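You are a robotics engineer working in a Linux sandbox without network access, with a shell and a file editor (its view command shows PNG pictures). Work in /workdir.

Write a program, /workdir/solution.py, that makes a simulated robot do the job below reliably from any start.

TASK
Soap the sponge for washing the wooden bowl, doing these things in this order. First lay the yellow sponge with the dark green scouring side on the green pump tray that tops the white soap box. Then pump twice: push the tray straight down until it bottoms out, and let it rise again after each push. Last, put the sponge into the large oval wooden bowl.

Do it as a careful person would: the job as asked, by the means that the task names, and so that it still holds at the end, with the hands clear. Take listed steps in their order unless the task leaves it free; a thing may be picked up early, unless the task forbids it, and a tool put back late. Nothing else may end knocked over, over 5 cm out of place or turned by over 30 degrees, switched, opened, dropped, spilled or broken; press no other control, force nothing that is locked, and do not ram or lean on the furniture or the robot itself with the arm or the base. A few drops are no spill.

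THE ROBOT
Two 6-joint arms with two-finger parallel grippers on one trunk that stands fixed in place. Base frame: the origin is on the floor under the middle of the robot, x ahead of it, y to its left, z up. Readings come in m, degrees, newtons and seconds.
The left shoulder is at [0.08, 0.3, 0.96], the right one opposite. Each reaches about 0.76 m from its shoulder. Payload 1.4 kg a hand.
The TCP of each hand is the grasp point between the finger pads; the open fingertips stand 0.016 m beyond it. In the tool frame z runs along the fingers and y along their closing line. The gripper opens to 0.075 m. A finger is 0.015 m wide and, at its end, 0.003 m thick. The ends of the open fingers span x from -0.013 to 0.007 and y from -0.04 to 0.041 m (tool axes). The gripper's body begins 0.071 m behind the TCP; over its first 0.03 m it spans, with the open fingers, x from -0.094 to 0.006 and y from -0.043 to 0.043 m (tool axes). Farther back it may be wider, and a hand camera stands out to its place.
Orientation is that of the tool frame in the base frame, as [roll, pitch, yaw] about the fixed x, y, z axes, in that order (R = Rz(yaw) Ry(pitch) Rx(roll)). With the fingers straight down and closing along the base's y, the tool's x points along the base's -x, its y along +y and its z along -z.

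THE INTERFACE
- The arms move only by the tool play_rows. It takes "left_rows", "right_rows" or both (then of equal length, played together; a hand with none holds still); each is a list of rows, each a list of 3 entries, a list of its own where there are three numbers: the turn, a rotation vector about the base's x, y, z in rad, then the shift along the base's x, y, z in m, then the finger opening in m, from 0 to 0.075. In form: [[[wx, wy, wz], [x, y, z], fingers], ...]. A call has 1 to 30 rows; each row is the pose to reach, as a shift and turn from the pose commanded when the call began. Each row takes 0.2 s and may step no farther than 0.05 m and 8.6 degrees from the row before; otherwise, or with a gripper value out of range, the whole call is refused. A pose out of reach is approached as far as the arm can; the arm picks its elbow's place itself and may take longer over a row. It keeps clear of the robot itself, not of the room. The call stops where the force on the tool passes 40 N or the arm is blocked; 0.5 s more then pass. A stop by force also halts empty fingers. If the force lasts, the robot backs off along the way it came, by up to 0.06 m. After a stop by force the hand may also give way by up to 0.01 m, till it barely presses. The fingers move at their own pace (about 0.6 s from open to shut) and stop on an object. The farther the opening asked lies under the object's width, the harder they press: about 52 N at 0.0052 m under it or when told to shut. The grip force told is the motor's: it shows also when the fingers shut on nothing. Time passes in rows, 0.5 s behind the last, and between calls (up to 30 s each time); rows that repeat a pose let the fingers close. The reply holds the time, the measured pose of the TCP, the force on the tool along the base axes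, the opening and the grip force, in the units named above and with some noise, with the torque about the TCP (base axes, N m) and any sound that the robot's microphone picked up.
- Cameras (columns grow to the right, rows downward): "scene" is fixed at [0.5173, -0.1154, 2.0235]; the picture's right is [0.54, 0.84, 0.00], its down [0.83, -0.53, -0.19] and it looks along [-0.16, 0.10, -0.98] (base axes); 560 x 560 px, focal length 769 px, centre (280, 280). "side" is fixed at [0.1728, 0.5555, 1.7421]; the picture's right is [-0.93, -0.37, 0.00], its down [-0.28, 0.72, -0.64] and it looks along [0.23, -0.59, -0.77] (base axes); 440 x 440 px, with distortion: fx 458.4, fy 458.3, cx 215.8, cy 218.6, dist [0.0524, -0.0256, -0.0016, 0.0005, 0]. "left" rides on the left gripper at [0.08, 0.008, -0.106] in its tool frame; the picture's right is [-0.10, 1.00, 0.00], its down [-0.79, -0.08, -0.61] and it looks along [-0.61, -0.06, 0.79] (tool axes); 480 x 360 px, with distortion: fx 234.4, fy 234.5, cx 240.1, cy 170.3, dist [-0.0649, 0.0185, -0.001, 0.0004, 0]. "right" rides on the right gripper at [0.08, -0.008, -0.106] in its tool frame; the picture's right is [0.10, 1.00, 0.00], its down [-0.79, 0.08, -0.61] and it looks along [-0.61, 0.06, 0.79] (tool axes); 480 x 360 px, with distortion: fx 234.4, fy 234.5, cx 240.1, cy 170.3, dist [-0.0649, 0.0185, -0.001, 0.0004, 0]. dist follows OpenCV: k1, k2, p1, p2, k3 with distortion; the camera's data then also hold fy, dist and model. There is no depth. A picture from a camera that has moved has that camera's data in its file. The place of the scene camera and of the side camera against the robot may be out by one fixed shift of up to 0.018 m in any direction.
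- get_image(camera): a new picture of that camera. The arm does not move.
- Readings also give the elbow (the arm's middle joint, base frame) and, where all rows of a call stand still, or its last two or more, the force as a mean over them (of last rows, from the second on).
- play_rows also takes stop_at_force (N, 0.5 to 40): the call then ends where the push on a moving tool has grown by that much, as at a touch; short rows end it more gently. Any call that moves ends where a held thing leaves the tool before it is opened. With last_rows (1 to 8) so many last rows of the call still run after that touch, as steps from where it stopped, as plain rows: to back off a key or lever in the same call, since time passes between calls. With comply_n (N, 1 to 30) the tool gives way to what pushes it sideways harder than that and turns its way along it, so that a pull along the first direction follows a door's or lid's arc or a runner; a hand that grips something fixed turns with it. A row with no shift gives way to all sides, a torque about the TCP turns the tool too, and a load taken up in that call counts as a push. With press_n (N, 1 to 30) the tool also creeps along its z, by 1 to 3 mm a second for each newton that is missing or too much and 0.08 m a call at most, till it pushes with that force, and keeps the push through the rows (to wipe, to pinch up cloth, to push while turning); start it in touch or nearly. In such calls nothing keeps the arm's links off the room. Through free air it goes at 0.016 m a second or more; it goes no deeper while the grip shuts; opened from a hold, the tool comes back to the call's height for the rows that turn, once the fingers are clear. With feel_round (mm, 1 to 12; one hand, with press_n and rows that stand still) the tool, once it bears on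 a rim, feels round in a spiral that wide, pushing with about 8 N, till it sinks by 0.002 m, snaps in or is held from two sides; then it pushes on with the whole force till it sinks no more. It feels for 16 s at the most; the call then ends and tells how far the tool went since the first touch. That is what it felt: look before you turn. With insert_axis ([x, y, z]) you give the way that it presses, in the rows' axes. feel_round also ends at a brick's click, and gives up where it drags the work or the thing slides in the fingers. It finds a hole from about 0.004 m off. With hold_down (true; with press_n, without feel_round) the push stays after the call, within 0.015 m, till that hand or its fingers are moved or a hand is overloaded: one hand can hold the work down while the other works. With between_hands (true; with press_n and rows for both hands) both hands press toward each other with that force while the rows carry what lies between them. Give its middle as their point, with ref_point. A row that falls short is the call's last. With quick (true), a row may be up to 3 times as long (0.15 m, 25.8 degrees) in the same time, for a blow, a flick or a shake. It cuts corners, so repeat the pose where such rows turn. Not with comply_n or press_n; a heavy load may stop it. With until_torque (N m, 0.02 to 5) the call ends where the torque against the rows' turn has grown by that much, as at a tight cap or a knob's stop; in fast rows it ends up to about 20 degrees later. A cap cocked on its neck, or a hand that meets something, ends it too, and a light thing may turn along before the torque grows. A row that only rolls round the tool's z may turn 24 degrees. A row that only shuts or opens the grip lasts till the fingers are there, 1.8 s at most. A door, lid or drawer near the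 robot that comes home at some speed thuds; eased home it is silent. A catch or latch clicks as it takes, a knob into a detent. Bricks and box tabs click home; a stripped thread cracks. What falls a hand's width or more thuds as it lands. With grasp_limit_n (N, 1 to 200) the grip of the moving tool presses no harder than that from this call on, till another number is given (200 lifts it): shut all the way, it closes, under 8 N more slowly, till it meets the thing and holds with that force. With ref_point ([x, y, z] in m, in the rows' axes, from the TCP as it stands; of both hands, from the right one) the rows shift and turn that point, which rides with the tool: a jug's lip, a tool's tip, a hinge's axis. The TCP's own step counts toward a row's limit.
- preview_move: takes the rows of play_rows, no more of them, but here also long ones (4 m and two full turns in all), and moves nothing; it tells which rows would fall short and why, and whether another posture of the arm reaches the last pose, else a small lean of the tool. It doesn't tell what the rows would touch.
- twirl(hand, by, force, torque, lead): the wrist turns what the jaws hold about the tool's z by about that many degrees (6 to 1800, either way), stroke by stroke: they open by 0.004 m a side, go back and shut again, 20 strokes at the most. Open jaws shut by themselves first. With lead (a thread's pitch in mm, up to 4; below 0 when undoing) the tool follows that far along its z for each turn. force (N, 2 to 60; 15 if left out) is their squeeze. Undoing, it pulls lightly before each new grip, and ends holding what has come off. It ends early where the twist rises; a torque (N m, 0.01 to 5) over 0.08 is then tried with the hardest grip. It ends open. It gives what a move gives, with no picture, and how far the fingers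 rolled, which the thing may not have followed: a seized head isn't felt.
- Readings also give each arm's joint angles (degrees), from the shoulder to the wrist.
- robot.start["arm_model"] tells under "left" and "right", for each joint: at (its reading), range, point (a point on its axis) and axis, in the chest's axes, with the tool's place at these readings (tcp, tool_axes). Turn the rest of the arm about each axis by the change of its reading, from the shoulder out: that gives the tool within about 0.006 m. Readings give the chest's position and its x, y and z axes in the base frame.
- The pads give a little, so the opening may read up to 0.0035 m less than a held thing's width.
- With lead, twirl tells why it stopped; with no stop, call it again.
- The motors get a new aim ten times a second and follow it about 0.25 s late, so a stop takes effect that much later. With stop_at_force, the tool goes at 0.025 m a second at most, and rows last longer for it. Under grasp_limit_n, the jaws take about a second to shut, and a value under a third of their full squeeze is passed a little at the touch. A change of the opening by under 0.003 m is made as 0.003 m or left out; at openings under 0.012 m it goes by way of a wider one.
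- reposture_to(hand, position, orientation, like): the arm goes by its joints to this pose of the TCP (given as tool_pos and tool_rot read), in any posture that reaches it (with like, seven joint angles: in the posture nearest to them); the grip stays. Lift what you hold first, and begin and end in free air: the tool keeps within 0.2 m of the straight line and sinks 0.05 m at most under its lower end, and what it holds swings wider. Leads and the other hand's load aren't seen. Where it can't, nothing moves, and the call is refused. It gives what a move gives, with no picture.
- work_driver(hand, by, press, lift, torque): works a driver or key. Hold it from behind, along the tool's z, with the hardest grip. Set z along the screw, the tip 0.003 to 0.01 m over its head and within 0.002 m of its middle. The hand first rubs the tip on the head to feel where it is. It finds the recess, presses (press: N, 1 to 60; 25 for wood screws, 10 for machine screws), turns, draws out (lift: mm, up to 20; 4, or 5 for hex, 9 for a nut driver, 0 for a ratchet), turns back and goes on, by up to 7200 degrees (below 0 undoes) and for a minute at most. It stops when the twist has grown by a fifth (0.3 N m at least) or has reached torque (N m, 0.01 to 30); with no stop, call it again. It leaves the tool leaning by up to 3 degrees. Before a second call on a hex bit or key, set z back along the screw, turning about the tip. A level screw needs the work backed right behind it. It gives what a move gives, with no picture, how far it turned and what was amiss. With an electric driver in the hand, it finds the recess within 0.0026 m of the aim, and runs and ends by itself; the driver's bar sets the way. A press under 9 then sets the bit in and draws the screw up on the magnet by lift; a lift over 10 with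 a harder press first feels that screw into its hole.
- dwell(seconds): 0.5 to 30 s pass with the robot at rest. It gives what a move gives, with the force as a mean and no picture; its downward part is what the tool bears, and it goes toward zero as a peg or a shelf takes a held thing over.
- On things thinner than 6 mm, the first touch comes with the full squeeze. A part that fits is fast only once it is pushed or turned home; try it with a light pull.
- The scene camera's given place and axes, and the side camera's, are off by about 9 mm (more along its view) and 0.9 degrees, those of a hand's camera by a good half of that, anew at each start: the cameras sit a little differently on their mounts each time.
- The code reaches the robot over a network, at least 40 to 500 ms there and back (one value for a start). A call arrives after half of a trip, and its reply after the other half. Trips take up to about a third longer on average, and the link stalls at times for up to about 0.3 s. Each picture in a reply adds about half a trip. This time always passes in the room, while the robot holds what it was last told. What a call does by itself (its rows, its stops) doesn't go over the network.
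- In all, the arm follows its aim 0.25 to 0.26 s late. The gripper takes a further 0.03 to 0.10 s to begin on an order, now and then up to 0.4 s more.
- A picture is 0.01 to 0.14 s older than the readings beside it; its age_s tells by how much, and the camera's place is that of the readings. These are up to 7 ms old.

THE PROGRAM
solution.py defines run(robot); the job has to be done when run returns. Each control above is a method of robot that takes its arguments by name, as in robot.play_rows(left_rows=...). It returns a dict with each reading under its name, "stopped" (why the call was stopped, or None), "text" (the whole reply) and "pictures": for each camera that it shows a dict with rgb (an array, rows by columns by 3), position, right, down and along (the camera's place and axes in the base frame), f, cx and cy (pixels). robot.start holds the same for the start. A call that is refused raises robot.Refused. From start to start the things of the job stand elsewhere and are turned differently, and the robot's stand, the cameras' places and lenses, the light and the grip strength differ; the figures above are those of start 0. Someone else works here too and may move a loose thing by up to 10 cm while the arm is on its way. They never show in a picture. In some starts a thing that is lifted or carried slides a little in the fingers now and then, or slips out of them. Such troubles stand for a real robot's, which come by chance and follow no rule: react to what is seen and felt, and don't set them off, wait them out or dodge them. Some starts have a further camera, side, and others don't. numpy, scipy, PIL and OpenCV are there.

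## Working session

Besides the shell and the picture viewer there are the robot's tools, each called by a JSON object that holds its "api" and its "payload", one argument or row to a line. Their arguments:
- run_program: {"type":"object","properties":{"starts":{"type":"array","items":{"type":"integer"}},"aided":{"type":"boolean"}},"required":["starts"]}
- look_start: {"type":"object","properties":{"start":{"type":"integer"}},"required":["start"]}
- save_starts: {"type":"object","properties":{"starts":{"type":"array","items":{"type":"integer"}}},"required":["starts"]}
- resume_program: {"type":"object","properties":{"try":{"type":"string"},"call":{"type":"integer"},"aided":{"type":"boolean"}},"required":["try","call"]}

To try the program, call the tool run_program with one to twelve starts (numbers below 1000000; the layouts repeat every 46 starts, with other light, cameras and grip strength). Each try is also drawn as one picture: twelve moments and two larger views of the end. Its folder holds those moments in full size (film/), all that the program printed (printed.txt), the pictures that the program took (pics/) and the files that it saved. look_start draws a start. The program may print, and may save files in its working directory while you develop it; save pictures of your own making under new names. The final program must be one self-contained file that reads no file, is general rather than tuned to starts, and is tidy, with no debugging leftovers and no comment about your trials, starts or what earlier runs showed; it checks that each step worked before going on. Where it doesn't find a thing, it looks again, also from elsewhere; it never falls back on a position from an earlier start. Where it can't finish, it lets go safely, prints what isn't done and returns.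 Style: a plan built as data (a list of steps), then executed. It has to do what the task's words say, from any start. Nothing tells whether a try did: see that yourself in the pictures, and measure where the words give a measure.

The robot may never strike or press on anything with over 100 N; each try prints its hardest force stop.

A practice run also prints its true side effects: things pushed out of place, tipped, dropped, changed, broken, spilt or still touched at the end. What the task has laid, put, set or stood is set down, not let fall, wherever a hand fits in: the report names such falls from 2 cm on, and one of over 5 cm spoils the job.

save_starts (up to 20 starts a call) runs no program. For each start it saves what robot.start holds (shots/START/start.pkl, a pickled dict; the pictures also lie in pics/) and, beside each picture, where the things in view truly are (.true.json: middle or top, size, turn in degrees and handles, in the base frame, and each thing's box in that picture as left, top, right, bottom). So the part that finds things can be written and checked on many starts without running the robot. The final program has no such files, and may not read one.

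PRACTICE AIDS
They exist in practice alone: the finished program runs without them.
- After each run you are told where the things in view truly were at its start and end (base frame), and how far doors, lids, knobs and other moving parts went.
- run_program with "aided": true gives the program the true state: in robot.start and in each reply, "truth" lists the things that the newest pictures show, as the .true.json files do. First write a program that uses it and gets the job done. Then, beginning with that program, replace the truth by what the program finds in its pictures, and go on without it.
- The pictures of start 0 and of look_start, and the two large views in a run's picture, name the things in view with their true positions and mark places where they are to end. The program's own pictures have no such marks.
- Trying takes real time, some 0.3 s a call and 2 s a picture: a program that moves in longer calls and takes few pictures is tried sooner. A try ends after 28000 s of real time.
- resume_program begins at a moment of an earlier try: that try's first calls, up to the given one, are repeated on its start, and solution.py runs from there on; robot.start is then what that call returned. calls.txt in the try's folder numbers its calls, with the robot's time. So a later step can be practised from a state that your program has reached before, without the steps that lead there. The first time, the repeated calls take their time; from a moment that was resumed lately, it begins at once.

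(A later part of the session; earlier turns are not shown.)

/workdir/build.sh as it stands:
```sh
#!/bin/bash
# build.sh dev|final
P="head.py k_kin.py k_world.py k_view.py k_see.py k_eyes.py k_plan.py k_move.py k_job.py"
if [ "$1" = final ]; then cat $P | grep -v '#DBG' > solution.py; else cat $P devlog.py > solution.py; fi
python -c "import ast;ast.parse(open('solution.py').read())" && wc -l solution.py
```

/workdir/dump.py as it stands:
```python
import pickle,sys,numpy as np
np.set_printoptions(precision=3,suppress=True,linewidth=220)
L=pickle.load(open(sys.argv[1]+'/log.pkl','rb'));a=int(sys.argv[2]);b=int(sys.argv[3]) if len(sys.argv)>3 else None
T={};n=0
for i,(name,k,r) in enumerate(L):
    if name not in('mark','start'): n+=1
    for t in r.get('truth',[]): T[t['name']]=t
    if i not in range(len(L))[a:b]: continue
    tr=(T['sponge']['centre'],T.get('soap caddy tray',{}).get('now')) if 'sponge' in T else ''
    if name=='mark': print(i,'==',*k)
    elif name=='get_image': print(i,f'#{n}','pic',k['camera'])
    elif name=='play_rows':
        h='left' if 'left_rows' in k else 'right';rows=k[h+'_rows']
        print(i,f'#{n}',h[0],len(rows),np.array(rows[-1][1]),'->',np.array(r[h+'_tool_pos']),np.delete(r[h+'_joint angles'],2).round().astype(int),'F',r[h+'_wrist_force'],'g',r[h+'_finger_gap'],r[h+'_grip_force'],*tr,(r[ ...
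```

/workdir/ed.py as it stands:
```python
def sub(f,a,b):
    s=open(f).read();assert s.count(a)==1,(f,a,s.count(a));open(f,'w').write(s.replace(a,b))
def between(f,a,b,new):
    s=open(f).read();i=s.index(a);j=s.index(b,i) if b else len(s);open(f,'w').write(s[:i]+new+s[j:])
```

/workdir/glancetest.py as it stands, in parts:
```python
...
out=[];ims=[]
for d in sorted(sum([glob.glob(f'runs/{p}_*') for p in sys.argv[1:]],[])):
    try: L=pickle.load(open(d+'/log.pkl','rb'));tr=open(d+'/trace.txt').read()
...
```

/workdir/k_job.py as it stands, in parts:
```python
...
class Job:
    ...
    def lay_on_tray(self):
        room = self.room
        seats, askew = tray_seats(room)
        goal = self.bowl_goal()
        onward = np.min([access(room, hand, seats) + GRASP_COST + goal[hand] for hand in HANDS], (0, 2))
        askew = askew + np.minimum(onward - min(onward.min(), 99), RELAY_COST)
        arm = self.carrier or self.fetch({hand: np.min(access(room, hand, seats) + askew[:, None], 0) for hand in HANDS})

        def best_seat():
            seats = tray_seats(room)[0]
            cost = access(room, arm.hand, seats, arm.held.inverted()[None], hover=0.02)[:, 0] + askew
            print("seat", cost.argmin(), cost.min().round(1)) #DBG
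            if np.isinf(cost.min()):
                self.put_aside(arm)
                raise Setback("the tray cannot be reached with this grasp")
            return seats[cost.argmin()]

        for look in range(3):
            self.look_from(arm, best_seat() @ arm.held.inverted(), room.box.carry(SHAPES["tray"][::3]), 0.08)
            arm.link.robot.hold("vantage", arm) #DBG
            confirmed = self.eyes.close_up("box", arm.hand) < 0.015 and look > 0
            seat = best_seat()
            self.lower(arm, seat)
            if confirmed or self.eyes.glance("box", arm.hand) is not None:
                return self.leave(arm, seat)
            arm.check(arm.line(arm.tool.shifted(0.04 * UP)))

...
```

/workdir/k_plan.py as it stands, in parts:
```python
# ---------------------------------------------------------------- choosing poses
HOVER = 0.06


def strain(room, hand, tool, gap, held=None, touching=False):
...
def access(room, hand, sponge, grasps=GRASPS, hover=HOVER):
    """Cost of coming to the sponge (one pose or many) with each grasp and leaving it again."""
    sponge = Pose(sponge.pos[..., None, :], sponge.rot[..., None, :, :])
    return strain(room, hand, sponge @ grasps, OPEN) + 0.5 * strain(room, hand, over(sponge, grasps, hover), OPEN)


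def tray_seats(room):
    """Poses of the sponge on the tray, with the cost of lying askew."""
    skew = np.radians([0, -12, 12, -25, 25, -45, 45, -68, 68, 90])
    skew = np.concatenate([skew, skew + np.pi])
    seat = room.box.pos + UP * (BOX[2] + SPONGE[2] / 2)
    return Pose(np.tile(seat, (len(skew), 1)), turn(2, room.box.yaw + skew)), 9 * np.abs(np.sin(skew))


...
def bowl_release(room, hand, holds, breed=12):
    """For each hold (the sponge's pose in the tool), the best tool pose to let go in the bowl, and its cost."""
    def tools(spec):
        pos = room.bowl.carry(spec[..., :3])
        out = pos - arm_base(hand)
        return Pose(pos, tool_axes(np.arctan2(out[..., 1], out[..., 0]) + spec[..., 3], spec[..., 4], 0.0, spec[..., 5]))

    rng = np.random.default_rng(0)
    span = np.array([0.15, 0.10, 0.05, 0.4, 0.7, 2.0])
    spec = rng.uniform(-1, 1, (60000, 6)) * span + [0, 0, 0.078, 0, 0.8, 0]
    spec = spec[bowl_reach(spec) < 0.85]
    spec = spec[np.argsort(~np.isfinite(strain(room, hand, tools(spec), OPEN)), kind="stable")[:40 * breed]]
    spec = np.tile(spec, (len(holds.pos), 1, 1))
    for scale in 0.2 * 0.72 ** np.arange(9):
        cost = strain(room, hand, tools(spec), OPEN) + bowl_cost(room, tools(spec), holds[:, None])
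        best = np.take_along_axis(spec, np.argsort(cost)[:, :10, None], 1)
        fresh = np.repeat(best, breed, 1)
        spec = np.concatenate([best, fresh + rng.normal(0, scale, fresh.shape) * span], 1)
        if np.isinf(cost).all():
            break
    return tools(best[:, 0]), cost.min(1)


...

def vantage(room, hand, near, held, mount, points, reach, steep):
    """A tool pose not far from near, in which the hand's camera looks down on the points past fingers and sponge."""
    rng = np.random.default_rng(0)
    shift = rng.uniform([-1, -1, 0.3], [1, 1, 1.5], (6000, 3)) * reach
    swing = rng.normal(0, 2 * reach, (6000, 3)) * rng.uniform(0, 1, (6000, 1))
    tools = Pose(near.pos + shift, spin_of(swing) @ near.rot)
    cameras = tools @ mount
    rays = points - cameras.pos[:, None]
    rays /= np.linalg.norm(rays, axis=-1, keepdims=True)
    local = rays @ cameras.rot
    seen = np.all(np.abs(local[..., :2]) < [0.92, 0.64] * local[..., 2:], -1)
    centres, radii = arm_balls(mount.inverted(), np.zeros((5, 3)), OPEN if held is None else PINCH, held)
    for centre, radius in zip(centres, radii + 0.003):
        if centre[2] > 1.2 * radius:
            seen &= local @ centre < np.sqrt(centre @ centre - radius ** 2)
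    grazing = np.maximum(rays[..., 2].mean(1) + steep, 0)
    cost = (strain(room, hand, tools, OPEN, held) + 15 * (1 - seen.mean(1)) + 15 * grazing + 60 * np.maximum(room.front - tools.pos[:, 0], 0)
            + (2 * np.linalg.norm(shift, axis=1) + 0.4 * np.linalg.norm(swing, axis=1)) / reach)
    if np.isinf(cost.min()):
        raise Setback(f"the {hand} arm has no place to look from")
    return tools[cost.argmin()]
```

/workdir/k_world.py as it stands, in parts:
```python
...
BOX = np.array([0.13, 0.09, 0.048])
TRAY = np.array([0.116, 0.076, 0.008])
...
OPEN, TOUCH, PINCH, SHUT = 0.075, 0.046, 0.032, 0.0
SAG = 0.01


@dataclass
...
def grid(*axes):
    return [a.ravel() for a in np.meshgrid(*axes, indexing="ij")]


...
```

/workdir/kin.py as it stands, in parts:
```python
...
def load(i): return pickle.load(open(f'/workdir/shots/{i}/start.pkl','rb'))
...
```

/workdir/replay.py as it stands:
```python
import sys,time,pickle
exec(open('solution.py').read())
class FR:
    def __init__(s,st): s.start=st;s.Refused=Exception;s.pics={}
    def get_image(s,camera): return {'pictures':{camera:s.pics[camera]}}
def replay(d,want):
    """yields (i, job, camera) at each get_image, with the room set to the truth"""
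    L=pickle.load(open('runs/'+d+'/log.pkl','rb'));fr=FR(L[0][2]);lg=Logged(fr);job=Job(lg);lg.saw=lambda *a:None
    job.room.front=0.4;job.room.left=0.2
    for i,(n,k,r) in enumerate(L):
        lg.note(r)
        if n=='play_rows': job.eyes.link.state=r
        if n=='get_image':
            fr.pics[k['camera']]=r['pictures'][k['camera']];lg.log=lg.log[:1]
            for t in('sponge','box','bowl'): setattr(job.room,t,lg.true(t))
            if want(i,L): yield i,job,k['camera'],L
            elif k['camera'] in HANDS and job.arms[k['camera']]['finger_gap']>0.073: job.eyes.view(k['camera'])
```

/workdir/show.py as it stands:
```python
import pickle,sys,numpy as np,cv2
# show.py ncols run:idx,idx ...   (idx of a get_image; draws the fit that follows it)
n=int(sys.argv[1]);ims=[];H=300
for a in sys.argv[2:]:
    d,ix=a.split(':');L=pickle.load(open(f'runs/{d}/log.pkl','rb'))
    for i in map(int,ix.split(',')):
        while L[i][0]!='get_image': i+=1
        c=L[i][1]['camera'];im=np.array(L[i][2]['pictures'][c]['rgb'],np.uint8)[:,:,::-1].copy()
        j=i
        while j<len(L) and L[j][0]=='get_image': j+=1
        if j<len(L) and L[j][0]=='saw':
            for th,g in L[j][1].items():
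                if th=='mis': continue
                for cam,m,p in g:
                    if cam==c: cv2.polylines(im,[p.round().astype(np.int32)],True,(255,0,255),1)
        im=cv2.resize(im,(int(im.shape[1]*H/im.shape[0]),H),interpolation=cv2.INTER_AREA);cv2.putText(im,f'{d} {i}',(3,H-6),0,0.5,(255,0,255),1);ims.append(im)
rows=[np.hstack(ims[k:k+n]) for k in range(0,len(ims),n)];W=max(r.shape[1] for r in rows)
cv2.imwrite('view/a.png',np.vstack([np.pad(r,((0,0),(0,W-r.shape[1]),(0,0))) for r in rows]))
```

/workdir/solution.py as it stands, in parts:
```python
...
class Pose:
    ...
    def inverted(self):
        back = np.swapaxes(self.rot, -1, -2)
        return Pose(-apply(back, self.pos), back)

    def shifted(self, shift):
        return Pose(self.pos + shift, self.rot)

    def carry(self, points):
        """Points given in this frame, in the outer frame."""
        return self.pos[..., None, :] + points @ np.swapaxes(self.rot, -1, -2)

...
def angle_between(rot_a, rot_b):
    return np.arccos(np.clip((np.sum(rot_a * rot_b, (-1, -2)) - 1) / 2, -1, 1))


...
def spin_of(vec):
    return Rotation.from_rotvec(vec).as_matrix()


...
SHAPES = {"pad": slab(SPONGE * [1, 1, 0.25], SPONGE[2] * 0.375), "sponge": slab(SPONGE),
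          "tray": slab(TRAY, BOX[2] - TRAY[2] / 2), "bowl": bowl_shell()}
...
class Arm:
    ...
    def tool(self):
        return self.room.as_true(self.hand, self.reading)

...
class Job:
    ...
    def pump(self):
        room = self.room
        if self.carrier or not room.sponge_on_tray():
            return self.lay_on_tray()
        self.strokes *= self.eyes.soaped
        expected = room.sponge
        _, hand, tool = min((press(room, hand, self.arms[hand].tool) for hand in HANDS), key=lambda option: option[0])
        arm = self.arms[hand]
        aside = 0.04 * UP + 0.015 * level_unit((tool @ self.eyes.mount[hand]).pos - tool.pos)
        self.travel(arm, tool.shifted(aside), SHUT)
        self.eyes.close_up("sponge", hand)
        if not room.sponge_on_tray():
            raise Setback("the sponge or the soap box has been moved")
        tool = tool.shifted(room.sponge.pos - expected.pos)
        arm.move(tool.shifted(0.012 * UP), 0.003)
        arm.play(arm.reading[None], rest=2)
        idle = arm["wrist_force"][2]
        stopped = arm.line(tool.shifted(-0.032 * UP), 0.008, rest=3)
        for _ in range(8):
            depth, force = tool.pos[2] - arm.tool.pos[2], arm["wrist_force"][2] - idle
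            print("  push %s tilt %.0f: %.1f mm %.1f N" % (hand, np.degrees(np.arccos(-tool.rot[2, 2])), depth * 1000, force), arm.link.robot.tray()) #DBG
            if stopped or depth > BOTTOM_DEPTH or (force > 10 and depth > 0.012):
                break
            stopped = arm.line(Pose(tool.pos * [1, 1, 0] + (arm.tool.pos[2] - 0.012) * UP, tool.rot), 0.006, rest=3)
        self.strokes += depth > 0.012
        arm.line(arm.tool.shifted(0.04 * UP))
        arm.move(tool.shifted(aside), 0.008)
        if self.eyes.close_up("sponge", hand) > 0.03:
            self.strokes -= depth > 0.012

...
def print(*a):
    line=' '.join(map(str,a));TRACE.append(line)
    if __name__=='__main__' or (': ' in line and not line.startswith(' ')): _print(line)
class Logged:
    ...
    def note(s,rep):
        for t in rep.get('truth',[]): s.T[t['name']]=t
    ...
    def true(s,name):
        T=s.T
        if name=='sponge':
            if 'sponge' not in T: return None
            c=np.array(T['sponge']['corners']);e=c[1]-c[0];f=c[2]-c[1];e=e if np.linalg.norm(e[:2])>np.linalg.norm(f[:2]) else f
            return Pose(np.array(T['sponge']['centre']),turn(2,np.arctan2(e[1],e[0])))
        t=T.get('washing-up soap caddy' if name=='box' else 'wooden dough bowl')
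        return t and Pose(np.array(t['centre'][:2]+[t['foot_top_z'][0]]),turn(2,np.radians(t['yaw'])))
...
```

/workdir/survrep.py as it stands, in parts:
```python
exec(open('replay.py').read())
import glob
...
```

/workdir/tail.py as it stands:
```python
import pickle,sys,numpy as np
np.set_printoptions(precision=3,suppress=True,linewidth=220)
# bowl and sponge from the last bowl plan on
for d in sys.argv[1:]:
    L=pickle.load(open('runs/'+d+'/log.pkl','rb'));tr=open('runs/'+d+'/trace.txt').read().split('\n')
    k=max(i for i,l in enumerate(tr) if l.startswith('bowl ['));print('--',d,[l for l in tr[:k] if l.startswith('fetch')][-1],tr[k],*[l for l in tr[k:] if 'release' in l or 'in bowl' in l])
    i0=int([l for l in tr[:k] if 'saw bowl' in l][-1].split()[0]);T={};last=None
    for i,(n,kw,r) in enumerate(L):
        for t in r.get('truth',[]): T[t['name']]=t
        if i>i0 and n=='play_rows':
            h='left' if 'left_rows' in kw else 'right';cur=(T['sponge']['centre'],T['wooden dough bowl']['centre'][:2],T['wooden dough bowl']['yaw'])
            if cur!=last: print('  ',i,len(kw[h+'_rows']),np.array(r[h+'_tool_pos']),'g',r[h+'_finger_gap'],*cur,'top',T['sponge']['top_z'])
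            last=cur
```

{"api": "run_program", "payload": {
  "starts": [35,40,33,42,43,45],
  "aided": true
}}

```text
start 35: the program ran to its end; ended at 212 s after 102 calls; force stops 0; side effects: none; picture: runs/017_start35/film.png
truly, at the start (base frame, m): sponge middle [0.435, -0.066, 0.926]; washing-up soap caddy middle [0.545, -0.033, 0.93], turned -93.0 degrees; soap caddy tray middle [0.545, -0.033, 0.954], slid to -0.0 (shut 0.0, open 0.008); wooden dough bowl middle [0.742, -0.262, 0.962], turned -179.0 degrees; linen top drawer middle [0.603, -0.156, 0.755], slid to 0.0 (shut 0.0, open 0.43); sink cupboard right door middle [0.409, 0.301, 0.512], turned to 0.0 degrees (shut 0.0, open 105.0)
truly, at the end (base frame, m): sponge middle [0.514, -0.193, 0.926]; washing-up soap caddy middle [0.545, -0.033, 0.93], turned -93.0 degrees; soap caddy tray middle [0.545, -0.033, 0.954], slid to -0.0 (shut 0.0, open 0.008); wooden dough bowl middle [0.742, -0.262, 0.962], turned -179.0 degrees
truly, parts that move: soap caddy tray slides from 0 (shut) to 8 (open) mm: -0 at the start, -0 to -0 on the way, -0 at the end; linen top drawer slides from 0 (shut) to 430 (open) mm: 0 at the start, 0 to 0 on the way, 0 at the end; sink cupboard right door turns from 0 (shut) to 105 (open) degrees: 0 at the start, 0 to 0 on the way, 0 at the end; splashback socket switch turns from -7 (shut) to 7 (open) degrees: -7 at the start, -7 to -7 on the way, -7 at the end; second splashback socket switch turns from -7 (shut) to 7 (open) degrees: 7 at the start, 7 to 7 on the way, 7 at the end; linen middle drawer slides from 0 (shut) to 430 (open) mm: 0 at the start, 0 to 0 on the way, 0 at the end
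lay the sponge on the tray: the box is not to be seen where it was
lay the sponge on the tray: the box is not to be seen where it was
lay the sponge on the tray: the box is not to be seen where it was
lay the sponge on the tray: the box is not to be seen where it was
lay the sponge on the tray: the box is not to be seen where it was
lay the sponge on the tray: the box is not to be seen where it was
lay the sponge on the tray: the box is not to be seen where it was
lay the sponge on the tray: the box is not to be seen where it was
Not done: lay the sponge on the tray; pump the first time; pump the second time; put the sponge into the bowl; take the hands clear
tray peaks []

start 40: the program ran to its end; ended at 229 s after 124 calls; force stops 0; side effects: none; picture: runs/017_start40/film.png
truly, at the start (base frame, m): sponge middle [0.396, 0.12, 0.926]; washing-up soap caddy middle [0.565, 0.134, 0.93], turned 165.0 degrees; soap caddy tray middle [0.565, 0.134, 0.954], slid to -0.0 (shut 0.0, open 0.008); wooden dough bowl middle [0.793, -0.171, 0.962], turned 77.0 degrees; linen top drawer middle [0.553, -0.056, 0.755], slid to 0.0 (shut 0.0, open 0.43)
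truly, at the end (base frame, m): sponge middle [0.748, -0.186, 0.969]; washing-up soap caddy middle [0.565, 0.134, 0.93], turned 165.0 degrees; soap caddy tray middle [0.565, 0.134, 0.954], slid to -0.0 (shut 0.0, open 0.008); wooden dough bowl middle [0.793, -0.171, 0.962], turned 77.0 degrees
truly, parts that move: soap caddy tray slides from 0 (shut) to 8 (open) mm: -0 at the start, -0 to 8 on the way, -0 at the end; linen top drawer slides from 0 (shut) to 430 (open) mm: 0 at the start, 0 to 0 on the way, 0 at the end; kitchen tap lever turns from 0 (shut) to 48 (open) degrees: -0 at the start, -0 to -0 on the way, -0 at the end; splashback socket switch turns from -7 (shut) to 7 (open) degrees: -7 at the start, -7 to -7 on the way, -7 at the end; second splashback socket switch turns from -7 (shut) to 7 (open) degrees: 7 at the start, 7 to 7 on the way, 7 at the end; linen middle drawer slides from 0 (shut) to 430 (open) mm: 0 at the start, 0 to 0 on the way, 0 at the end
Done: the sponge is soaped and lies in the bowl.
tray peaks [8.0, 8.0, 2.3]

start 33: the program ran to its end; ended at 263 s after 128 calls; force stops 0; side effects: none; picture: runs/017_start33/film.png
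truly, at the start (base frame, m): sponge middle [0.397, 0.102, 0.926]; washing-up soap caddy middle [0.536, 0.146, 0.93], turned -92.0 degrees; soap caddy tray middle [0.536, 0.146, 0.954], slid to -0.0 (shut 0.0, open 0.008); wooden dough bowl middle [0.758, -0.186, 0.962], turned -61.0 degrees; linen top drawer middle [0.553, -0.056, 0.755], slid to 0.0 (shut 0.0, open 0.43)
truly, at the end (base frame, m): sponge middle [0.711, -0.19, 0.969]; washing-up soap caddy middle [0.536, 0.146, 0.93], turned -91.0 degrees; soap caddy tray middle [0.536, 0.146, 0.954], slid to -0.0 (shut 0.0, open 0.008); wooden dough bowl middle [0.758, -0.186, 0.962], turned -61.0 degrees
truly, parts that move: soap caddy tray slides from 0 (shut) to 8 (open) mm: -0 at the start, -0 to 8 on the way, -0 at the end; linen top drawer slides from 0 (shut) to 430 (open) mm: 0 at the start, 0 to 0 on the way, 0 at the end; kitchen tap lever turns from 0 (shut) to 48 (open) degrees: -0 at the start, -0 to -0 on the way, -0 at the end; splashback socket switch turns from -7 (shut) to 7 (open) degrees: -7 at the start, -7 to -7 on the way, -7 at the end; second splashback socket switch turns from -7 (shut) to 7 (open) degrees: 7 at the start, 7 to 7 on the way, 7 at the end
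Done: the sponge is soaped and lies in the bowl.
tray peaks [8.0, 8.0, 2.1]

start 42: the program ran to its end; ended at 279 s after 128 calls; force stops 0; side effects: none; picture: runs/017_start42/film.png
truly, at the start (base frame, m): sponge middle [0.398, -0.109, 0.926]; washing-up soap caddy middle [0.51, 0.087, 0.93], turned -178.0 degrees; soap caddy tray middle [0.51, 0.087, 0.954], slid to -0.0 (shut 0.0, open 0.008); wooden dough bowl middle [0.709, -0.185, 0.962], turned 167.0 degrees; linen top drawer middle [0.553, -0.156, 0.755], slid to 0.0 (shut 0.0, open 0.43)
truly, at the end (base frame, m): sponge middle [0.609, -0.146, 0.95]; washing-up soap caddy middle [0.51, 0.087, 0.93], turned -178.0 degrees; soap caddy tray middle [0.51, 0.087, 0.954], slid to -0.0 (shut 0.0, open 0.008); wooden dough bowl middle [0.672, -0.166, 0.962], turned 146.0 degrees
truly, parts that move: soap caddy tray slides from 0 (shut) to 8 (open) mm: -0 at the start, -0 to 8 on the way, -0 at the end; linen top drawer slides from 0 (shut) to 430 (open) mm: 0 at the start, 0 to 0 on the way, 0 at the end; linen middle drawer slides from 0 (shut) to 430 (open) mm: 0 at the start, 0 to 0 on the way, 0 at the end; kitchen tap lever turns from 0 (shut) to 48 (open) degrees: -0 at the start, -0 to -0 on the way, -0 at the end; second splashback socket switch turns from -7 (shut) to 7 (open) degrees: 7 at the start, 7 to 7 on the way, 7 at the end; splashback socket switch turns from -7 (shut) to 7 (open) degrees: -7 at the start, -7 to -7 on the way, -7 at the end
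Done: the sponge is soaped and lies in the bowl.
tray peaks [8.0, 8.0, 3.1]

start 43: the program ran to its end; ended at 247 s after 130 calls; force stops 0; side effects: none; picture: runs/017_start43/film.png
truly, at the start (base frame, m): sponge middle [0.451, -0.048, 0.926]; washing-up soap caddy middle [0.528, 0.143, 0.93], turned -138.0 degrees; soap caddy tray middle [0.528, 0.143, 0.954], slid to -0.0 (shut 0.0, open 0.008); wooden dough bowl middle [0.567, -0.275, 0.962], turned 165.0 degrees
truly, at the end (base frame, m): sponge middle [0.504, -0.279, 0.95]; washing-up soap caddy middle [0.528, 0.142, 0.93], turned -138.0 degrees; soap caddy tray middle [0.528, 0.142, 0.954], slid to -0.0 (shut 0.0, open 0.008); wooden dough bowl middle [0.567, -0.275, 0.962], turned 165.0 degrees
truly, parts that move: soap caddy tray slides from 0 (shut) to 8 (open) mm: -0 at the start, -0 to 8 on the way, -0 at the end; linen top drawer slides from 0 (shut) to 430 (open) mm: 0 at the start, 0 to 0 on the way, 0 at the end; linen middle drawer slides from 0 (shut) to 430 (open) mm: 0 at the start, 0 to 0 on the way, 0 at the end; kitchen tap lever turns from 0 (shut) to 48 (open) degrees: -0 at the start, -0 to -0 on the way, -0 at the end
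lay the sponge on the tray: the box is not to be seen where it was
lay the sponge on the tray: the box is not to be seen where it was
Done: the sponge is soaped and lies in the bowl.
tray peaks [8.0, 8.0, 2.3]

start 45: the program ran to its end; ended at 267 s after 138 calls; force stops 0; side effects: none; picture: runs/017_start45/film.png
truly, at the start (base frame, m): sponge middle [0.44, 0.007, 0.926]; washing-up soap caddy middle [0.588, 0.029, 0.93], turned -91.0 degrees; soap caddy tray middle [0.588, 0.029, 0.954], slid to -0.0 (shut 0.0, open 0.008); wooden dough bowl middle [0.746, -0.283, 0.962], turned -89.0 degrees; linen top drawer middle [0.603, -0.206, 0.755], slid to 0.0 (shut 0.0, open 0.43); sink cupboard right door middle [0.409, 0.251, 0.512], turned to 0.0 degrees (shut 0.0, open 105.0)
truly, at the end (base frame, m): sponge middle [0.708, -0.289, 0.969]; washing-up soap caddy middle [0.588, 0.029, 0.93], turned -91.0 degrees; soap caddy tray middle [0.588, 0.029, 0.954], slid to -0.0 (shut 0.0, open 0.008); wooden dough bowl middle [0.746, -0.283, 0.962], turned -89.0 degrees
truly, parts that move: soap caddy tray slides from 0 (shut) to 8 (open) mm: -0 at the start, -0 to 8 on the way, -0 at the end; linen top drawer slides from 0 (shut) to 430 (open) mm: 0 at the start, 0 to 0 on the way, 0 at the end; sink cupboard right door turns from 0 (shut) to 105 (open) degrees: 0 at the start, 0 to 0 on the way, 0 at the end; kitchen tap lever turns from 0 (shut) to 48 (open) degrees: -0 at the start, -0 to -0 on the way, -0 at the end; splashback socket switch turns from -7 (shut) to 7 (open) degrees: -7 at the start, -7 to -7 on the way, -7 at the end; second splashback socket switch turns from -7 (shut) to 7 (open) degrees: 7 at the start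, 7 to 7 on the way, 7 at the end
Done: the sponge is soaped and lies in the bowl.
tray peaks [8.0, 8.0, 2.5]
```

```bash
cd /workdir && head -42 runs/017_start35/trace.txt | tail -32 | cut -c1-160; sed -n 12,40p runs/017_start43/trace.txt | cut -c1-160; python tail.py 017_start42 017_start43; grep -h "saw box [0-9.]* d" runs/01[3-7]*/trace.txt | awk '{print $4}' | sort | tr '\n' ' '
```

```text
  29 before g0.0 off [0.6 1.  2.3] [ 0.435 -0.066  0.926]
  30 before g4.8 off [1.2 0.  3.6] [ 0.435 -0.066  0.927]
  32 gripped r g8.2 30mm true-believed [-5 -6 -4] top 21 at [ 0.434 -0.066  0.934]
  34 lifted r g7.2 32mm true-believed [-6 -6 -4] top 21 at [ 0.432 -0.066  0.959]
seat 1 4.3
  37 vantage r g7.1 32mm true-believed [ -2  -4 -11] top 26 at [ 0.565 -0.059  0.985]
  38 saw NONE 0.13 0.12 0.11 0.10 0.08
lay the sponge on the tray: the box is not to be seen where it was
  44 saw box 0.81/0.79/0.71/0.69 d[-1 -4  0] 1° bowl 0.92/0.75/0.55/0.39 d[ 2 -6  0] 1°
seat 1 2.7
  47 vantage r g7.2 32mm true-believed [  3  -6 -10] top 27 at [ 0.564 -0.065  0.996]
  48 saw NONE 0.08 0.06 0.05 0.02 0.00
lay the sponge on the tray: the box is not to be seen where it was
  54 saw box 0.80/0.79/0.70/0.67 d[-3 -2  0] 1° bowl 0.90/0.75/0.56/0.46 d[ 0 -4  0] 2°
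seat 1 2.4
  57 vantage r g7.9 32mm true-believed [  4  -7 -10] top 26 at [ 0.563 -0.063  0.996]
  58 saw NONE 0.07 0.07 0.05 0.03 0.02
lay the sponge on the tray: the box is not to be seen where it was
  64 saw box 0.81/0.79/0.70/0.64 d[-1 -5  0] 1° bowl 0.92/0.75/0.56/0.44 d[ 2 -6  0] 1°
seat 1 2.8
  68 vantage r g7.4 32mm true-believed [  4  -8 -10] top 27 at [ 0.567 -0.067  0.988]
  69 saw NONE 0.15 0.14 0.11 0.09 0.06
lay the sponge on the tray: the box is not to be seen where it was
  75 saw box 0.82/0.80/0.71/0.67 d[ 0 -5  0] 1° bowl 0.92/0.75/0.58/0.47 d[ 3 -6  0] 2°
seat 1 3.2
  79 vantage r g7.2 32mm true-believed [ 3 -6 -9] top 27 at [ 0.566 -0.066  0.989]
  80 saw NONE 0.14 0.13 0.11 0.10 0.07
lay the sponge on the tray: the box is not to be seen where it was
  87 saw box 0.81/0.80/0.69/0.64 d[-2 -3  0] 0° bowl 0.92/0.74/0.53/0.46 d[ 0 -5  0] 1°
seat 1 2.3
  91 vantage r g7.3 32mm true-believed [  3  -7 -11] top 27 at [ 0.564 -0.065  0.989]
  92 saw NONE 0.13 0.12 0.11 0.08 0.07
  30 before g8.1 off [ 0.7 -0.2 -1.8] [ 0.452 -0.048  0.927]
  32 gripped l g13.0 34mm true-believed [12 10  0] top 17 at [ 0.451 -0.048  0.937]
  34 lifted l g13.3 34mm true-believed [12 10  0] top 17 at [ 0.451 -0.048  0.97 ]
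seat 0 0.0
  37 vantage l g13.3 34mm true-believed [7 7 3] top 18 at [0.502 0.143 1.012]
  38 saw NONE 0.17 0.11 0.02 0.01 0.00
lay the sponge on the tray: the box is not to be seen where it was
  45 saw box 0.73/0.70/0.63 d[ 2 -6  2] 1° bowl 0.44/0.84/0.70/0.54 d[ 9 -4 -2] 2°
seat 0 0.0
  49 vantage l g13.6 34mm true-believed [ 8 12  6] top 19 at [0.5   0.149 1.023]
  50 saw NONE 0.02 0.00
lay the sponge on the tray: the box is not to be seen where it was
  58 saw box 0.72/0.69/0.61 d[ 2 -7  2] 1° bowl 0.44/0.84/0.70/0.56 d[ 9 -5 -1] 2°
seat 0 0.0
  62 vantage l g13.3 34mm true-believed [ 7 11  4] top 20 at [0.504 0.153 1.026]
  63 saw box 0.23 d[ -2 -10   2] 1° mis z12 [0 0 0]
seat 0 0.0
  67 glance box 0.00 [-5  0 -2]
seat 0 0.0
  72 vantage l g13.2 34mm true-believed [11 10  8] top 28 at [0.486 0.135 1.011]
  73 saw box 0.24 d[-8 -9  1] 1° mis z6 [-2 -1  0]
seat 0 0.0
  77 release l g13.5 34mm true-believed [7 7 2] top 17 at [0.525 0.141 0.987]
  80 saw sponge 0.82 d[-2 -9  5] -0° mis z20 [-1 -1  0]
== 82 #67 pump the first time
  84 saw sponge 0.81 d[-2 -4  3] 1° mis z9 [-2 -3  0]
  push left tilt 25: 15.0 mm 6.5 N 0.008
  push left tilt 25: 17.5 mm 4.7 N 0.008
  push left tilt 25: 21.4 mm 6.4 N 0.008
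-- 017_start42 fetch right 3.7 50.0 -0.0 relay left 14.2 bowl [1.3] drop 3 [16. 47. 44. 52.  2.  3.] [ 0.604 -0.143  0.957] [-0.307 -0.031  0.951]   141 release r g9.5 33mm true-believed [ 3 -4 -7] top 26 at [ 0.608 -0.147  0.953]   in bowl right 63.0
   137 25 [ 0.598 -0.145  1.005] g 0.0329 [0.6, -0.147, 0.981] [0.672, -0.166] 146.0 top 1.005
   138 6 [ 0.605 -0.144  0.979] g 0.0329 [0.607, -0.146, 0.955] [0.672, -0.166] 146.0 top 0.98
   139 2 [ 0.606 -0.145  0.971] g 0.0329 [0.608, -0.146, 0.949] [0.672, -0.166] 146.0 top 0.976
   140 1 [ 0.605 -0.145  0.975] g 0.0329 [0.608, -0.147, 0.953] [0.672, -0.166] 146.0 top 0.979
   142 5 [ 0.603 -0.145  0.973] g 0.075 [0.609, -0.146, 0.95] [0.672, -0.166] 146.0 top 0.979
-- 017_start43 fetch right 2.8 50.0 -0.013 relay left 8.0 bowl [0.6] drop 6 [  2.  26.  74.  58.  -7. -23.] [ 0.512 -0.28   0.954] [-0.491 -0.041  0.87 ]   147 release r g7.7 32mm true-believed [-6  1 -3] top 32 at [ 0.505 -0.28   0.952]   in bowl right 70.0
   140 21 [ 0.49  -0.285  1.002] g 0.0317 [0.498, -0.28, 0.982] [0.567, -0.275] 165.0 top 1.015
   141 6 [ 0.498 -0.285  0.975] g 0.0317 [0.506, -0.28, 0.955] [0.567, -0.275] 165.0 top 0.988
   142 1 [ 0.497 -0.285  0.969] g 0.0317 [0.506, -0.28, 0.951] [0.567, -0.275] 165.0 top 0.983
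   143 1 [ 0.498 -0.284  0.971] g 0.0317 [0.505, -0.28, 0.952] [0.567, -0.275] 165.0 top 0.984
   148 5 [ 0.499 -0.285  0.969] g 0.0749 [0.504, -0.279, 0.95] [0.567, -0.275] 165.0 top 0.979
0.21 0.22 0.23 0.24 0.26 0.26 0.26 0.26 0.26 0.26 0.26 0.27 0.34 0.36 0.37 0.38 0.38 0.41 0.41 0.41 0.43 0.43 0.44 0.45 0.45 0.46 0.46 0.49 0.49 0.49 0.50 0.51 0.51 0.51 0.52 0.53 0.54 0.54 0.55 0.55 0.55 0.56 0.57 0.57 0.59 0.61 0.61 0.61 0.63 0.64 0.65 0.67 0.68 0.69 0.72 0.73 0.75 0.75 
```

```bash
cd /workdir && python show.py 3 017_start35:38,48,69 017_start43:38,50,63,67,73; python dump.py runs/017_start35 34 39;  python dump.py runs/017_start43 34 39;  python dump.py runs/017_start43 46 51
```

```text
34 #32 pic right
35 #33 r 21 [0.127 0.008 0.036] -> [ 0.563 -0.049  1.029] [ 27  40  47  56  78 -59] F [-7.3, -2.9, -2.4] g 0.0319 7.7 [0.565, -0.057, 0.997] -0.0 
36 #34 r 2 [ 0.001 -0.002 -0.009] -> [ 0.564 -0.051  1.017] [ 26  40  49  54  77 -58] F [-5.0, -1.5, -1.7] g 0.0319 7.1 [0.565, -0.059, 0.985] -0.0 
37 #35 pic right
38 #36 pic right
34 #32 pic left
35 #33 l 19 [0.055 0.193 0.042] -> [0.493 0.132 1.015] [  36   34   62   78  119 -104] F [-4.7, 4.3, -3.8] g 0.0342 13.9 [0.5, 0.14, 1.007] -0.0 
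36 #34 l 2 [0.001 0.003 0.008] -> [0.495 0.135 1.02 ] [  36   34   62   78  119 -104] F [2.1, -2.5, -0.3] g 0.0342 13.3 [0.502, 0.143, 1.012] -0.0 
37 #35 pic left
38 #36 pic left
47 #45 l 30 [ 0.01   0.005 -0.086] -> [0.491 0.139 1.03 ] [  35   29   68   73  119 -104] F [2.2, -1.6, 2.7] g 0.0342 13.7 [0.499, 0.149, 1.022] -0.0 
48 #46 l 1 [-0.     0.    -0.001] -> [0.491 0.139 1.031] [  36   29   68   73  120 -104] F [-0.9, 0.9, 1.4] g 0.0342 13.6 [0.5, 0.149, 1.023] -0.0 
49 #47 pic left
50 #48 pic left
```

View /workdir/view/a.png

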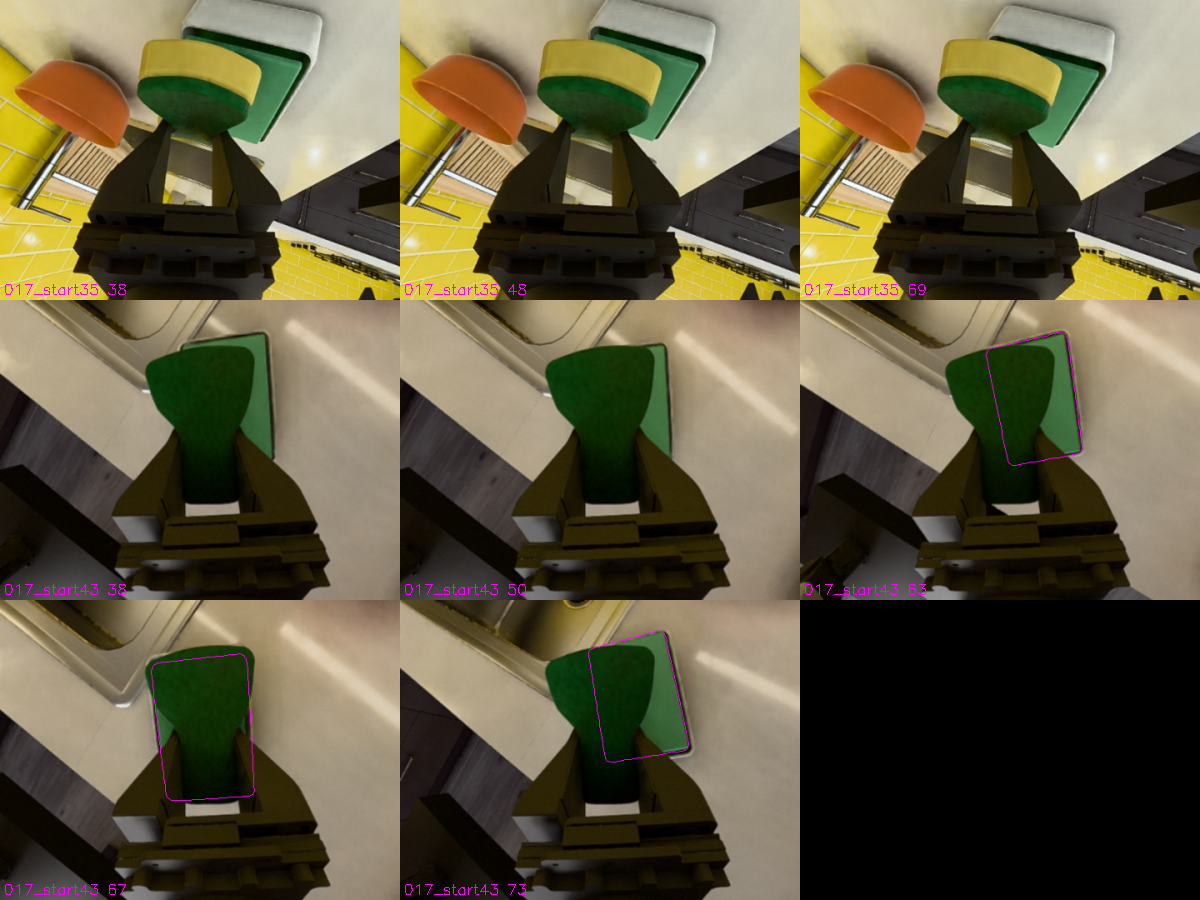

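```bash
cd /workdir && export OMP_NUM_THREADS=1 && cat > vanttest.py <<'E'
import sys,pickle,glob,re,inspect
exec(open('replay.py').read())
src=open('k_plan.py').read();src=src[src.index('def vantage'):].replace('    if np.isinf(cost.min())','    global D;D=locals()\n    if np.isinf(cost.min())');exec(src)
for d in sorted(sum([glob.glob(f'runs/{p}') for p in sys.argv[1:]],[])):
    try: L=pickle.load(open(d+'/log.pkl','rb'));tr=open(d+'/trace.txt').read()
    except Exception: continue
    m=re.search(r'(\d+) lifted (.) .*?true-believed \[(.*?)\].*\nseat (\d+).*\n.*vantage.*\n.*?saw (\S+ \S+)',tr)
    if not m: continue
    i0=int(m[1]);h={'l':'left','r':'right'}[m[2]];e=np.array(m[3].split(),float)/1000
    fr=FR(L[0][2]);lg=Logged(fr);job=Job(lg);room=job.room;room.front=0.39
    for i,(n,k,r) in enumerate(L[:i0+1]):
        lg.note(r)
        if n=='play_rows': job.eyes.link.state=r
        if n=='saw' and 'mis' in k:
            hh,p,w,q,th=k['mis'];room.misread[hh]=Pose(p,spin_of(np.radians(w)))
    for t in('sponge','box','bowl'): setattr(room,t,lg.true(t))
    arm=job.arms[h];held=arm.tool.inverted()@room.sponge.shifted(-e)
    seats,askew=tray_seats(room);c=access(room,h,seats,held.inverted()[None],hover=0.02)[:,0]+askew;near=seats[c.argmin()]@held.inverted()
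    t0=time.time();v=vantage(room,h,near,held,job.eyes.mount[h],room.box.carry(SHAPES['tray'][::3]),*ARGS) if (ARGS:=eval(__import__('os').environ.get('A','(0.08,0.6)'))) else 0
    k=D['cost'].argmin();s=D['seen'].mean(1);fin=np.isfinite(D['cost'])
    print(d[5:],m[5],'tilt %.0f'%np.degrees(np.arccos(-near.rot[2,2])),'seen %.2f graz %.2f cost %.1f'%(s[k],D['grazing'][k],D['cost'][k]),'shift',((v.pos-near.pos)*1000).round(),'swing %.0f'%np.degrees(angle_between(v.rot,near.rot)),'feasible',fin.sum(),'best seen %.2f'%s[fin].max(),'%.1fs'%(time.time()-t0))
E
python vanttest.py '017_*' '016_*' '015_*'; python -c "
exec(open('solution.py').read().split('import pickle')[0]);print(SHAPES['tray'][::3].round(3))"
```

```text
015_start19 box 0.41 tilt 32 seen 0.74 graz 0.00 cost 5.3 shift [-15.  38.  24.] swing 2 feasible 2153 best seen 0.84 0.0s
015_start20 box 0.55 tilt 40 seen 1.00 graz 0.02 cost 3.5 shift [-49.  74.  82.] swing 2 feasible 4363 best seen 1.00 0.1s
015_start21 box 0.61 tilt 39 seen 0.84 graz 0.00 cost 5.4 shift [-28. -44.  25.] swing 18 feasible 4339 best seen 0.89 0.1s
015_start23 box 0.61 tilt 50 seen 1.00 graz 0.09 cost 4.9 shift [-63.  69.  82.] swing 5 feasible 2086 best seen 1.00 0.1s
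015_start24 box 0.56 tilt 40 seen 0.95 graz 0.01 cost 4.9 shift [-80.  55. 102.] swing 5 feasible 2807 best seen 1.00 0.1s
015_start25 box 0.46 tilt 39 seen 0.84 graz 0.00 cost 4.7 shift [-27.   3.  71.] swing 4 feasible 1936 best seen 0.95 0.0s
015_start26 box 0.22 tilt 30 seen 0.74 graz 0.01 cost 5.4 shift [-15.  38.  24.] swing 2 feasible 3941 best seen 0.74 0.1s
015_start28 box 0.27 tilt 40 seen 1.00 graz 0.10 cost 3.9 shift [ 26. -25.  41.] swing 11 feasible 1562 best seen 1.00 0.0s
015_start29 box 0.75 tilt 23 seen 0.84 graz 0.00 cost 4.2 shift [-54.   9.  32.] swing 2 feasible 2283 best seen 0.84 0.1s
015_start30 box 0.61 tilt 31 seen 1.00 graz 0.00 cost 2.7 shift [27. 38. 44.] swing 13 feasible 2106 best seen 1.00 0.1s
016_start20 box 0.72 tilt 40 seen 1.00 graz 0.03 cost 4.4 shift [-76.  70.  98.] swing 4 feasible 4286 best seen 1.00 0.1s
016_start28 box 0.21 tilt 39 seen 1.00 graz 0.08 cost 2.9 shift [-35.   3.  48.] swing 2 feasible 1755 best seen 1.00 0.0s
016_start31 box 0.67 tilt 50 seen 1.00 graz 0.19 cost 4.5 shift [-38.  27.  46.] swing 0 feasible 2021 best seen 1.00 0.0s
016_start32 box 0.57 tilt 38 seen 1.00 graz 0.05 cost 4.8 shift [-76.  70.  98.] swing 4 feasible 3105 best seen 1.00 0.1s
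016_start33 box 0.50 tilt 39 seen 0.84 graz 0.09 cost 6.2 shift [-70.   9.  26.] swing 8 feasible 1918 best seen 0.95 0.0s
016_start35 box 0.37 tilt 40 seen 1.00 graz 0.09 cost 4.2 shift [  8. -52.  61.] swing 10 feasible 2186 best seen 1.00 0.1s
016_start38 box 0.45 tilt 51 seen 1.00 graz 0.07 cost 4.0 shift [-60.  26.  76.] swing 5 feasible 1782 best seen 1.00 0.0s
016_start39 box 0.53 tilt 30 seen 0.84 graz 0.00 cost 3.9 shift [-36.   3.  30.] swing 4 feasible 1935 best seen 0.84 0.0s
016_start40 box 0.73 tilt 39 seen 1.00 graz 0.04 cost 3.8 shift [-53.  74.  89.] swing 1 feasible 3079 best seen 1.00 0.1s
016_start41 box 0.46 tilt 31 seen 0.74 graz 0.01 cost 5.4 shift [-35. -23.  27.] swing 0 feasible 4914 best seen 0.84 0.1s
017_start33 box 0.49 tilt 39 seen 0.84 graz 0.09 cost 6.2 shift [-70.   9.  26.] swing 8 feasible 1853 best seen 0.89 0.0s
017_start35 NONE 0.13 tilt 41 seen 0.74 graz 0.07 cost 7.3 shift [-50. -27.  28.] swing 8 feasible 2057 best seen 0.84 0.1s
017_start40 box 0.75 tilt 38 seen 1.00 graz 0.03 cost 3.7 shift [-43.  79.  89.] swing 2 feasible 3131 best seen 1.00 0.1s
017_start42 box 0.64 tilt 38 seen 1.00 graz 0.04 cost 3.4 shift [-55. -34.  78.] swing 1 feasible 1314 best seen 1.00 0.0s
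017_start43 NONE 0.17 tilt 30 seen 0.89 graz 0.00 cost 3.4 shift [-49.   8.  35.] swing 3 feasible 1423 best seen 1.00 0.0s
017_start45 box 0.69 tilt 39 seen 1.00 graz 0.07 cost 3.2 shift [-22.  24.  62.] swing 0 feasible 1723 best seen 1.00 0.0s
[[-0.058 -0.033  0.042]
 [-0.058  0.033  0.046]
 [-0.057 -0.033  0.041]
 [-0.057  0.033  0.047]
 [-0.056 -0.036  0.041]
 [-0.056  0.036  0.047]
 [-0.053 -0.037  0.041]
 [-0.053 -0.033  0.048]
 [-0.053  0.037  0.041]
 [-0.053  0.038  0.046]
 [ 0.053 -0.037  0.041]
 [ 0.053 -0.033  0.048]
 [ 0.053  0.037  0.041]
 [ 0.053  0.038  0.046]
 [ 0.056  0.036  0.041]
 [ 0.057 -0.037  0.046]
 [ 0.057  0.033  0.041]
 [ 0.057  0.037  0.046]
 [ 0.058  0.033  0.042]]
```

```bash
cd /workdir && export OMP_NUM_THREADS=1 && python - <<'E'
from ed import *
sub('k_plan.py','''    rng = np.random.default_rng(0)
    shift = rng.uniform([-1, -1, 0.3], [1, 1, 1.5], (6000, 3)) * reach
    swing = rng.normal(0, 2 * reach, (6000, 3)) * rng.uniform(0, 1, (6000, 1))
''','''    shift = RANDOM.uniform([-1, -1, 0.3], [1, 1, 1.2], (20000, 3)) * reach
    swing = RANDOM.normal(0, 2 * reach, (20000, 3)) * RANDOM.uniform(0, 1, (20000, 1))
''')
sub('k_plan.py','zip(centres, radii + 0.003)','zip(centres, radii + 0.01)')
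sub('k_world.py','SAG = 0.01\n','SAG = 0.01\nRANDOM = np.random.default_rng(0)\n')
sub('k_plan.py','HOVER = 0.06\n','HOVER = 0.06\nTRAY_FACE = np.column_stack(grid(np.linspace(-0.5, 0.5, 5) * TRAY[0], np.linspace(-0.5, 0.5, 4) * TRAY[1], BOX[2]))\n')
sub('k_job.py','room.box.carry(SHAPES["tray"][::3]), 0.08)','room.box.carry(TRAY_FACE), 0.1)')
sub('vanttest.py',"SHAPES['tray'][::3]","TRAY_FACE")
E
./build.sh dev; A='(0.1,0.6)' python vanttest.py '017_*' '016_*' '015_*'; python show.py 3 016_start28:132 015_start28:162 015_start26:69 016_start35:42 016_start41:75 015_start19:71; grep -B3 "glance box" runs/016_start28/trace.txt runs/015_start28/trace.txt runs/015_start26/trace.txt | grep saw
```

```text
1553 solution.py
015_start19 box 0.41 tilt 32 seen 0.85 graz 0.00 cost 5.7 shift [-41.  94.  47.] swing 17 feasible 7067 best seen 0.90 0.2s
015_start20 box 0.55 tilt 40 seen 0.90 graz 0.04 cost 5.7 shift [-92. -92.  95.] swing 6 feasible 13469 best seen 1.00 0.3s
015_start21 box 0.61 tilt 39 seen 0.75 graz 0.00 cost 6.9 shift [-36.  68.  76.] swing 12 feasible 12961 best seen 0.90 0.2s
015_start23 box 0.61 tilt 50 seen 0.95 graz 0.09 cost 4.8 shift [-5. 64. 79.] swing 7 feasible 7283 best seen 1.00 0.2s
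015_start24 box 0.56 tilt 40 seen 0.85 graz 0.00 cost 6.9 shift [31. 89. 90.] swing 23 feasible 9065 best seen 0.95 0.2s
015_start25 box 0.46 tilt 39 seen 0.80 graz 0.00 cost 6.5 shift [-18. -61.  80.] swing 21 feasible 6630 best seen 0.90 0.2s
015_start26 box 0.22 tilt 30 seen 0.85 graz 0.00 cost 5.9 shift [-60.  96.  91.] swing 9 feasible 11990 best seen 0.90 0.2s
015_start28 box 0.27 tilt 40 seen 1.00 graz 0.05 cost 4.6 shift [ -7. -99. 114.] swing 12 feasible 5661 best seen 1.00 0.1s
015_start29 box 0.75 tilt 23 seen 0.95 graz 0.01 cost 4.5 shift [53. 99. 57.] swing 15 feasible 7501 best seen 0.95 0.2s
015_start30 box 0.61 tilt 31 seen 1.00 graz 0.03 cost 4.1 shift [66. 63. 82.] swing 16 feasible 7005 best seen 1.00 0.2s
016_start20 box 0.72 tilt 40 seen 0.90 graz 0.00 cost 5.9 shift [-88. -90.  67.] swing 21 feasible 13172 best seen 0.95 0.3s
016_start28 box 0.21 tilt 39 seen 1.00 graz 0.05 cost 2.8 shift [-27. -21.  72.] swing 1 feasible 6358 best seen 1.00 0.1s
016_start31 box 0.67 tilt 50 seen 1.00 graz 0.11 cost 4.2 shift [-25.  65.  78.] swing 4 feasible 7041 best seen 1.00 0.1s
016_start32 box 0.57 tilt 38 seen 0.80 graz 0.10 cost 7.1 shift [-97.  -2.  37.] swing 8 feasible 9774 best seen 1.00 0.2s
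016_start33 box 0.50 tilt 39 seen 0.85 graz 0.00 cost 7.0 shift [48. 83. 90.] swing 20 feasible 6543 best seen 1.00 0.1s
016_start35 box 0.37 tilt 40 seen 0.90 graz 0.11 cost 6.7 shift [ 50. -64.  73.] swing 18 feasible 7344 best seen 1.00 0.2s
016_start38 box 0.45 tilt 51 seen 1.00 graz 0.06 cost 4.0 shift [-73.  54. 101.] swing 5 feasible 6554 best seen 1.00 0.1s
016_start39 box 0.53 tilt 30 seen 0.80 graz 0.01 cost 5.4 shift [-89. -40.  39.] swing 3 feasible 6643 best seen 0.85 0.1s
016_start40 box 0.73 tilt 39 seen 0.90 graz 0.07 cost 6.1 shift [-96. -98.  81.] swing 4 feasible 10066 best seen 1.00 0.2s
016_start41 box 0.46 tilt 31 seen 0.95 graz 0.00 cost 5.1 shift [-92. -65.  54.] swing 14 feasible 15043 best seen 0.95 0.3s
017_start33 box 0.49 tilt 39 seen 0.90 graz 0.07 cost 6.7 shift [-31.  89. 103.] swing 15 feasible 6402 best seen 0.90 0.1s
017_start35 NONE 0.13 tilt 41 seen 0.90 graz 0.10 cost 7.1 shift [ 41. -96.  84.] swing 20 feasible 7020 best seen 0.90 0.2s
017_start40 box 0.75 tilt 38 seen 0.95 graz 0.00 cost 5.2 shift [-100.  -71.   89.] swing 19 feasible 10269 best seen 1.00 0.2s
017_start42 box 0.64 tilt 38 seen 1.00 graz 0.03 cost 4.0 shift [-85. -56. 118.] swing 6 feasible 4932 best seen 1.00 0.1s
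017_start43 NONE 0.17 tilt 30 seen 0.95 graz 0.00 cost 3.0 shift [-88.  58.  30.] swing 0 feasible 4320 best seen 1.00 0.1s
017_start45 box 0.69 tilt 39 seen 1.00 graz 0.07 cost 3.0 shift [-39.  -9.  69.] swing 2 feasible 6216 best seen 1.00 0.1s
runs/016_start28/trace.txt-  132 saw box 0.51 d[-1 21  2] 1° mis z22 [ 2 -6  1]
runs/015_start28/trace.txt-  158 saw box 0.41 d[-2 14  2] 4° mis z25 [ 3 -4  0]
runs/015_start26/trace.txt-  68 saw box 0.22 d[ 0 -3  1] 3° mis z11 [-3  0  0]
```

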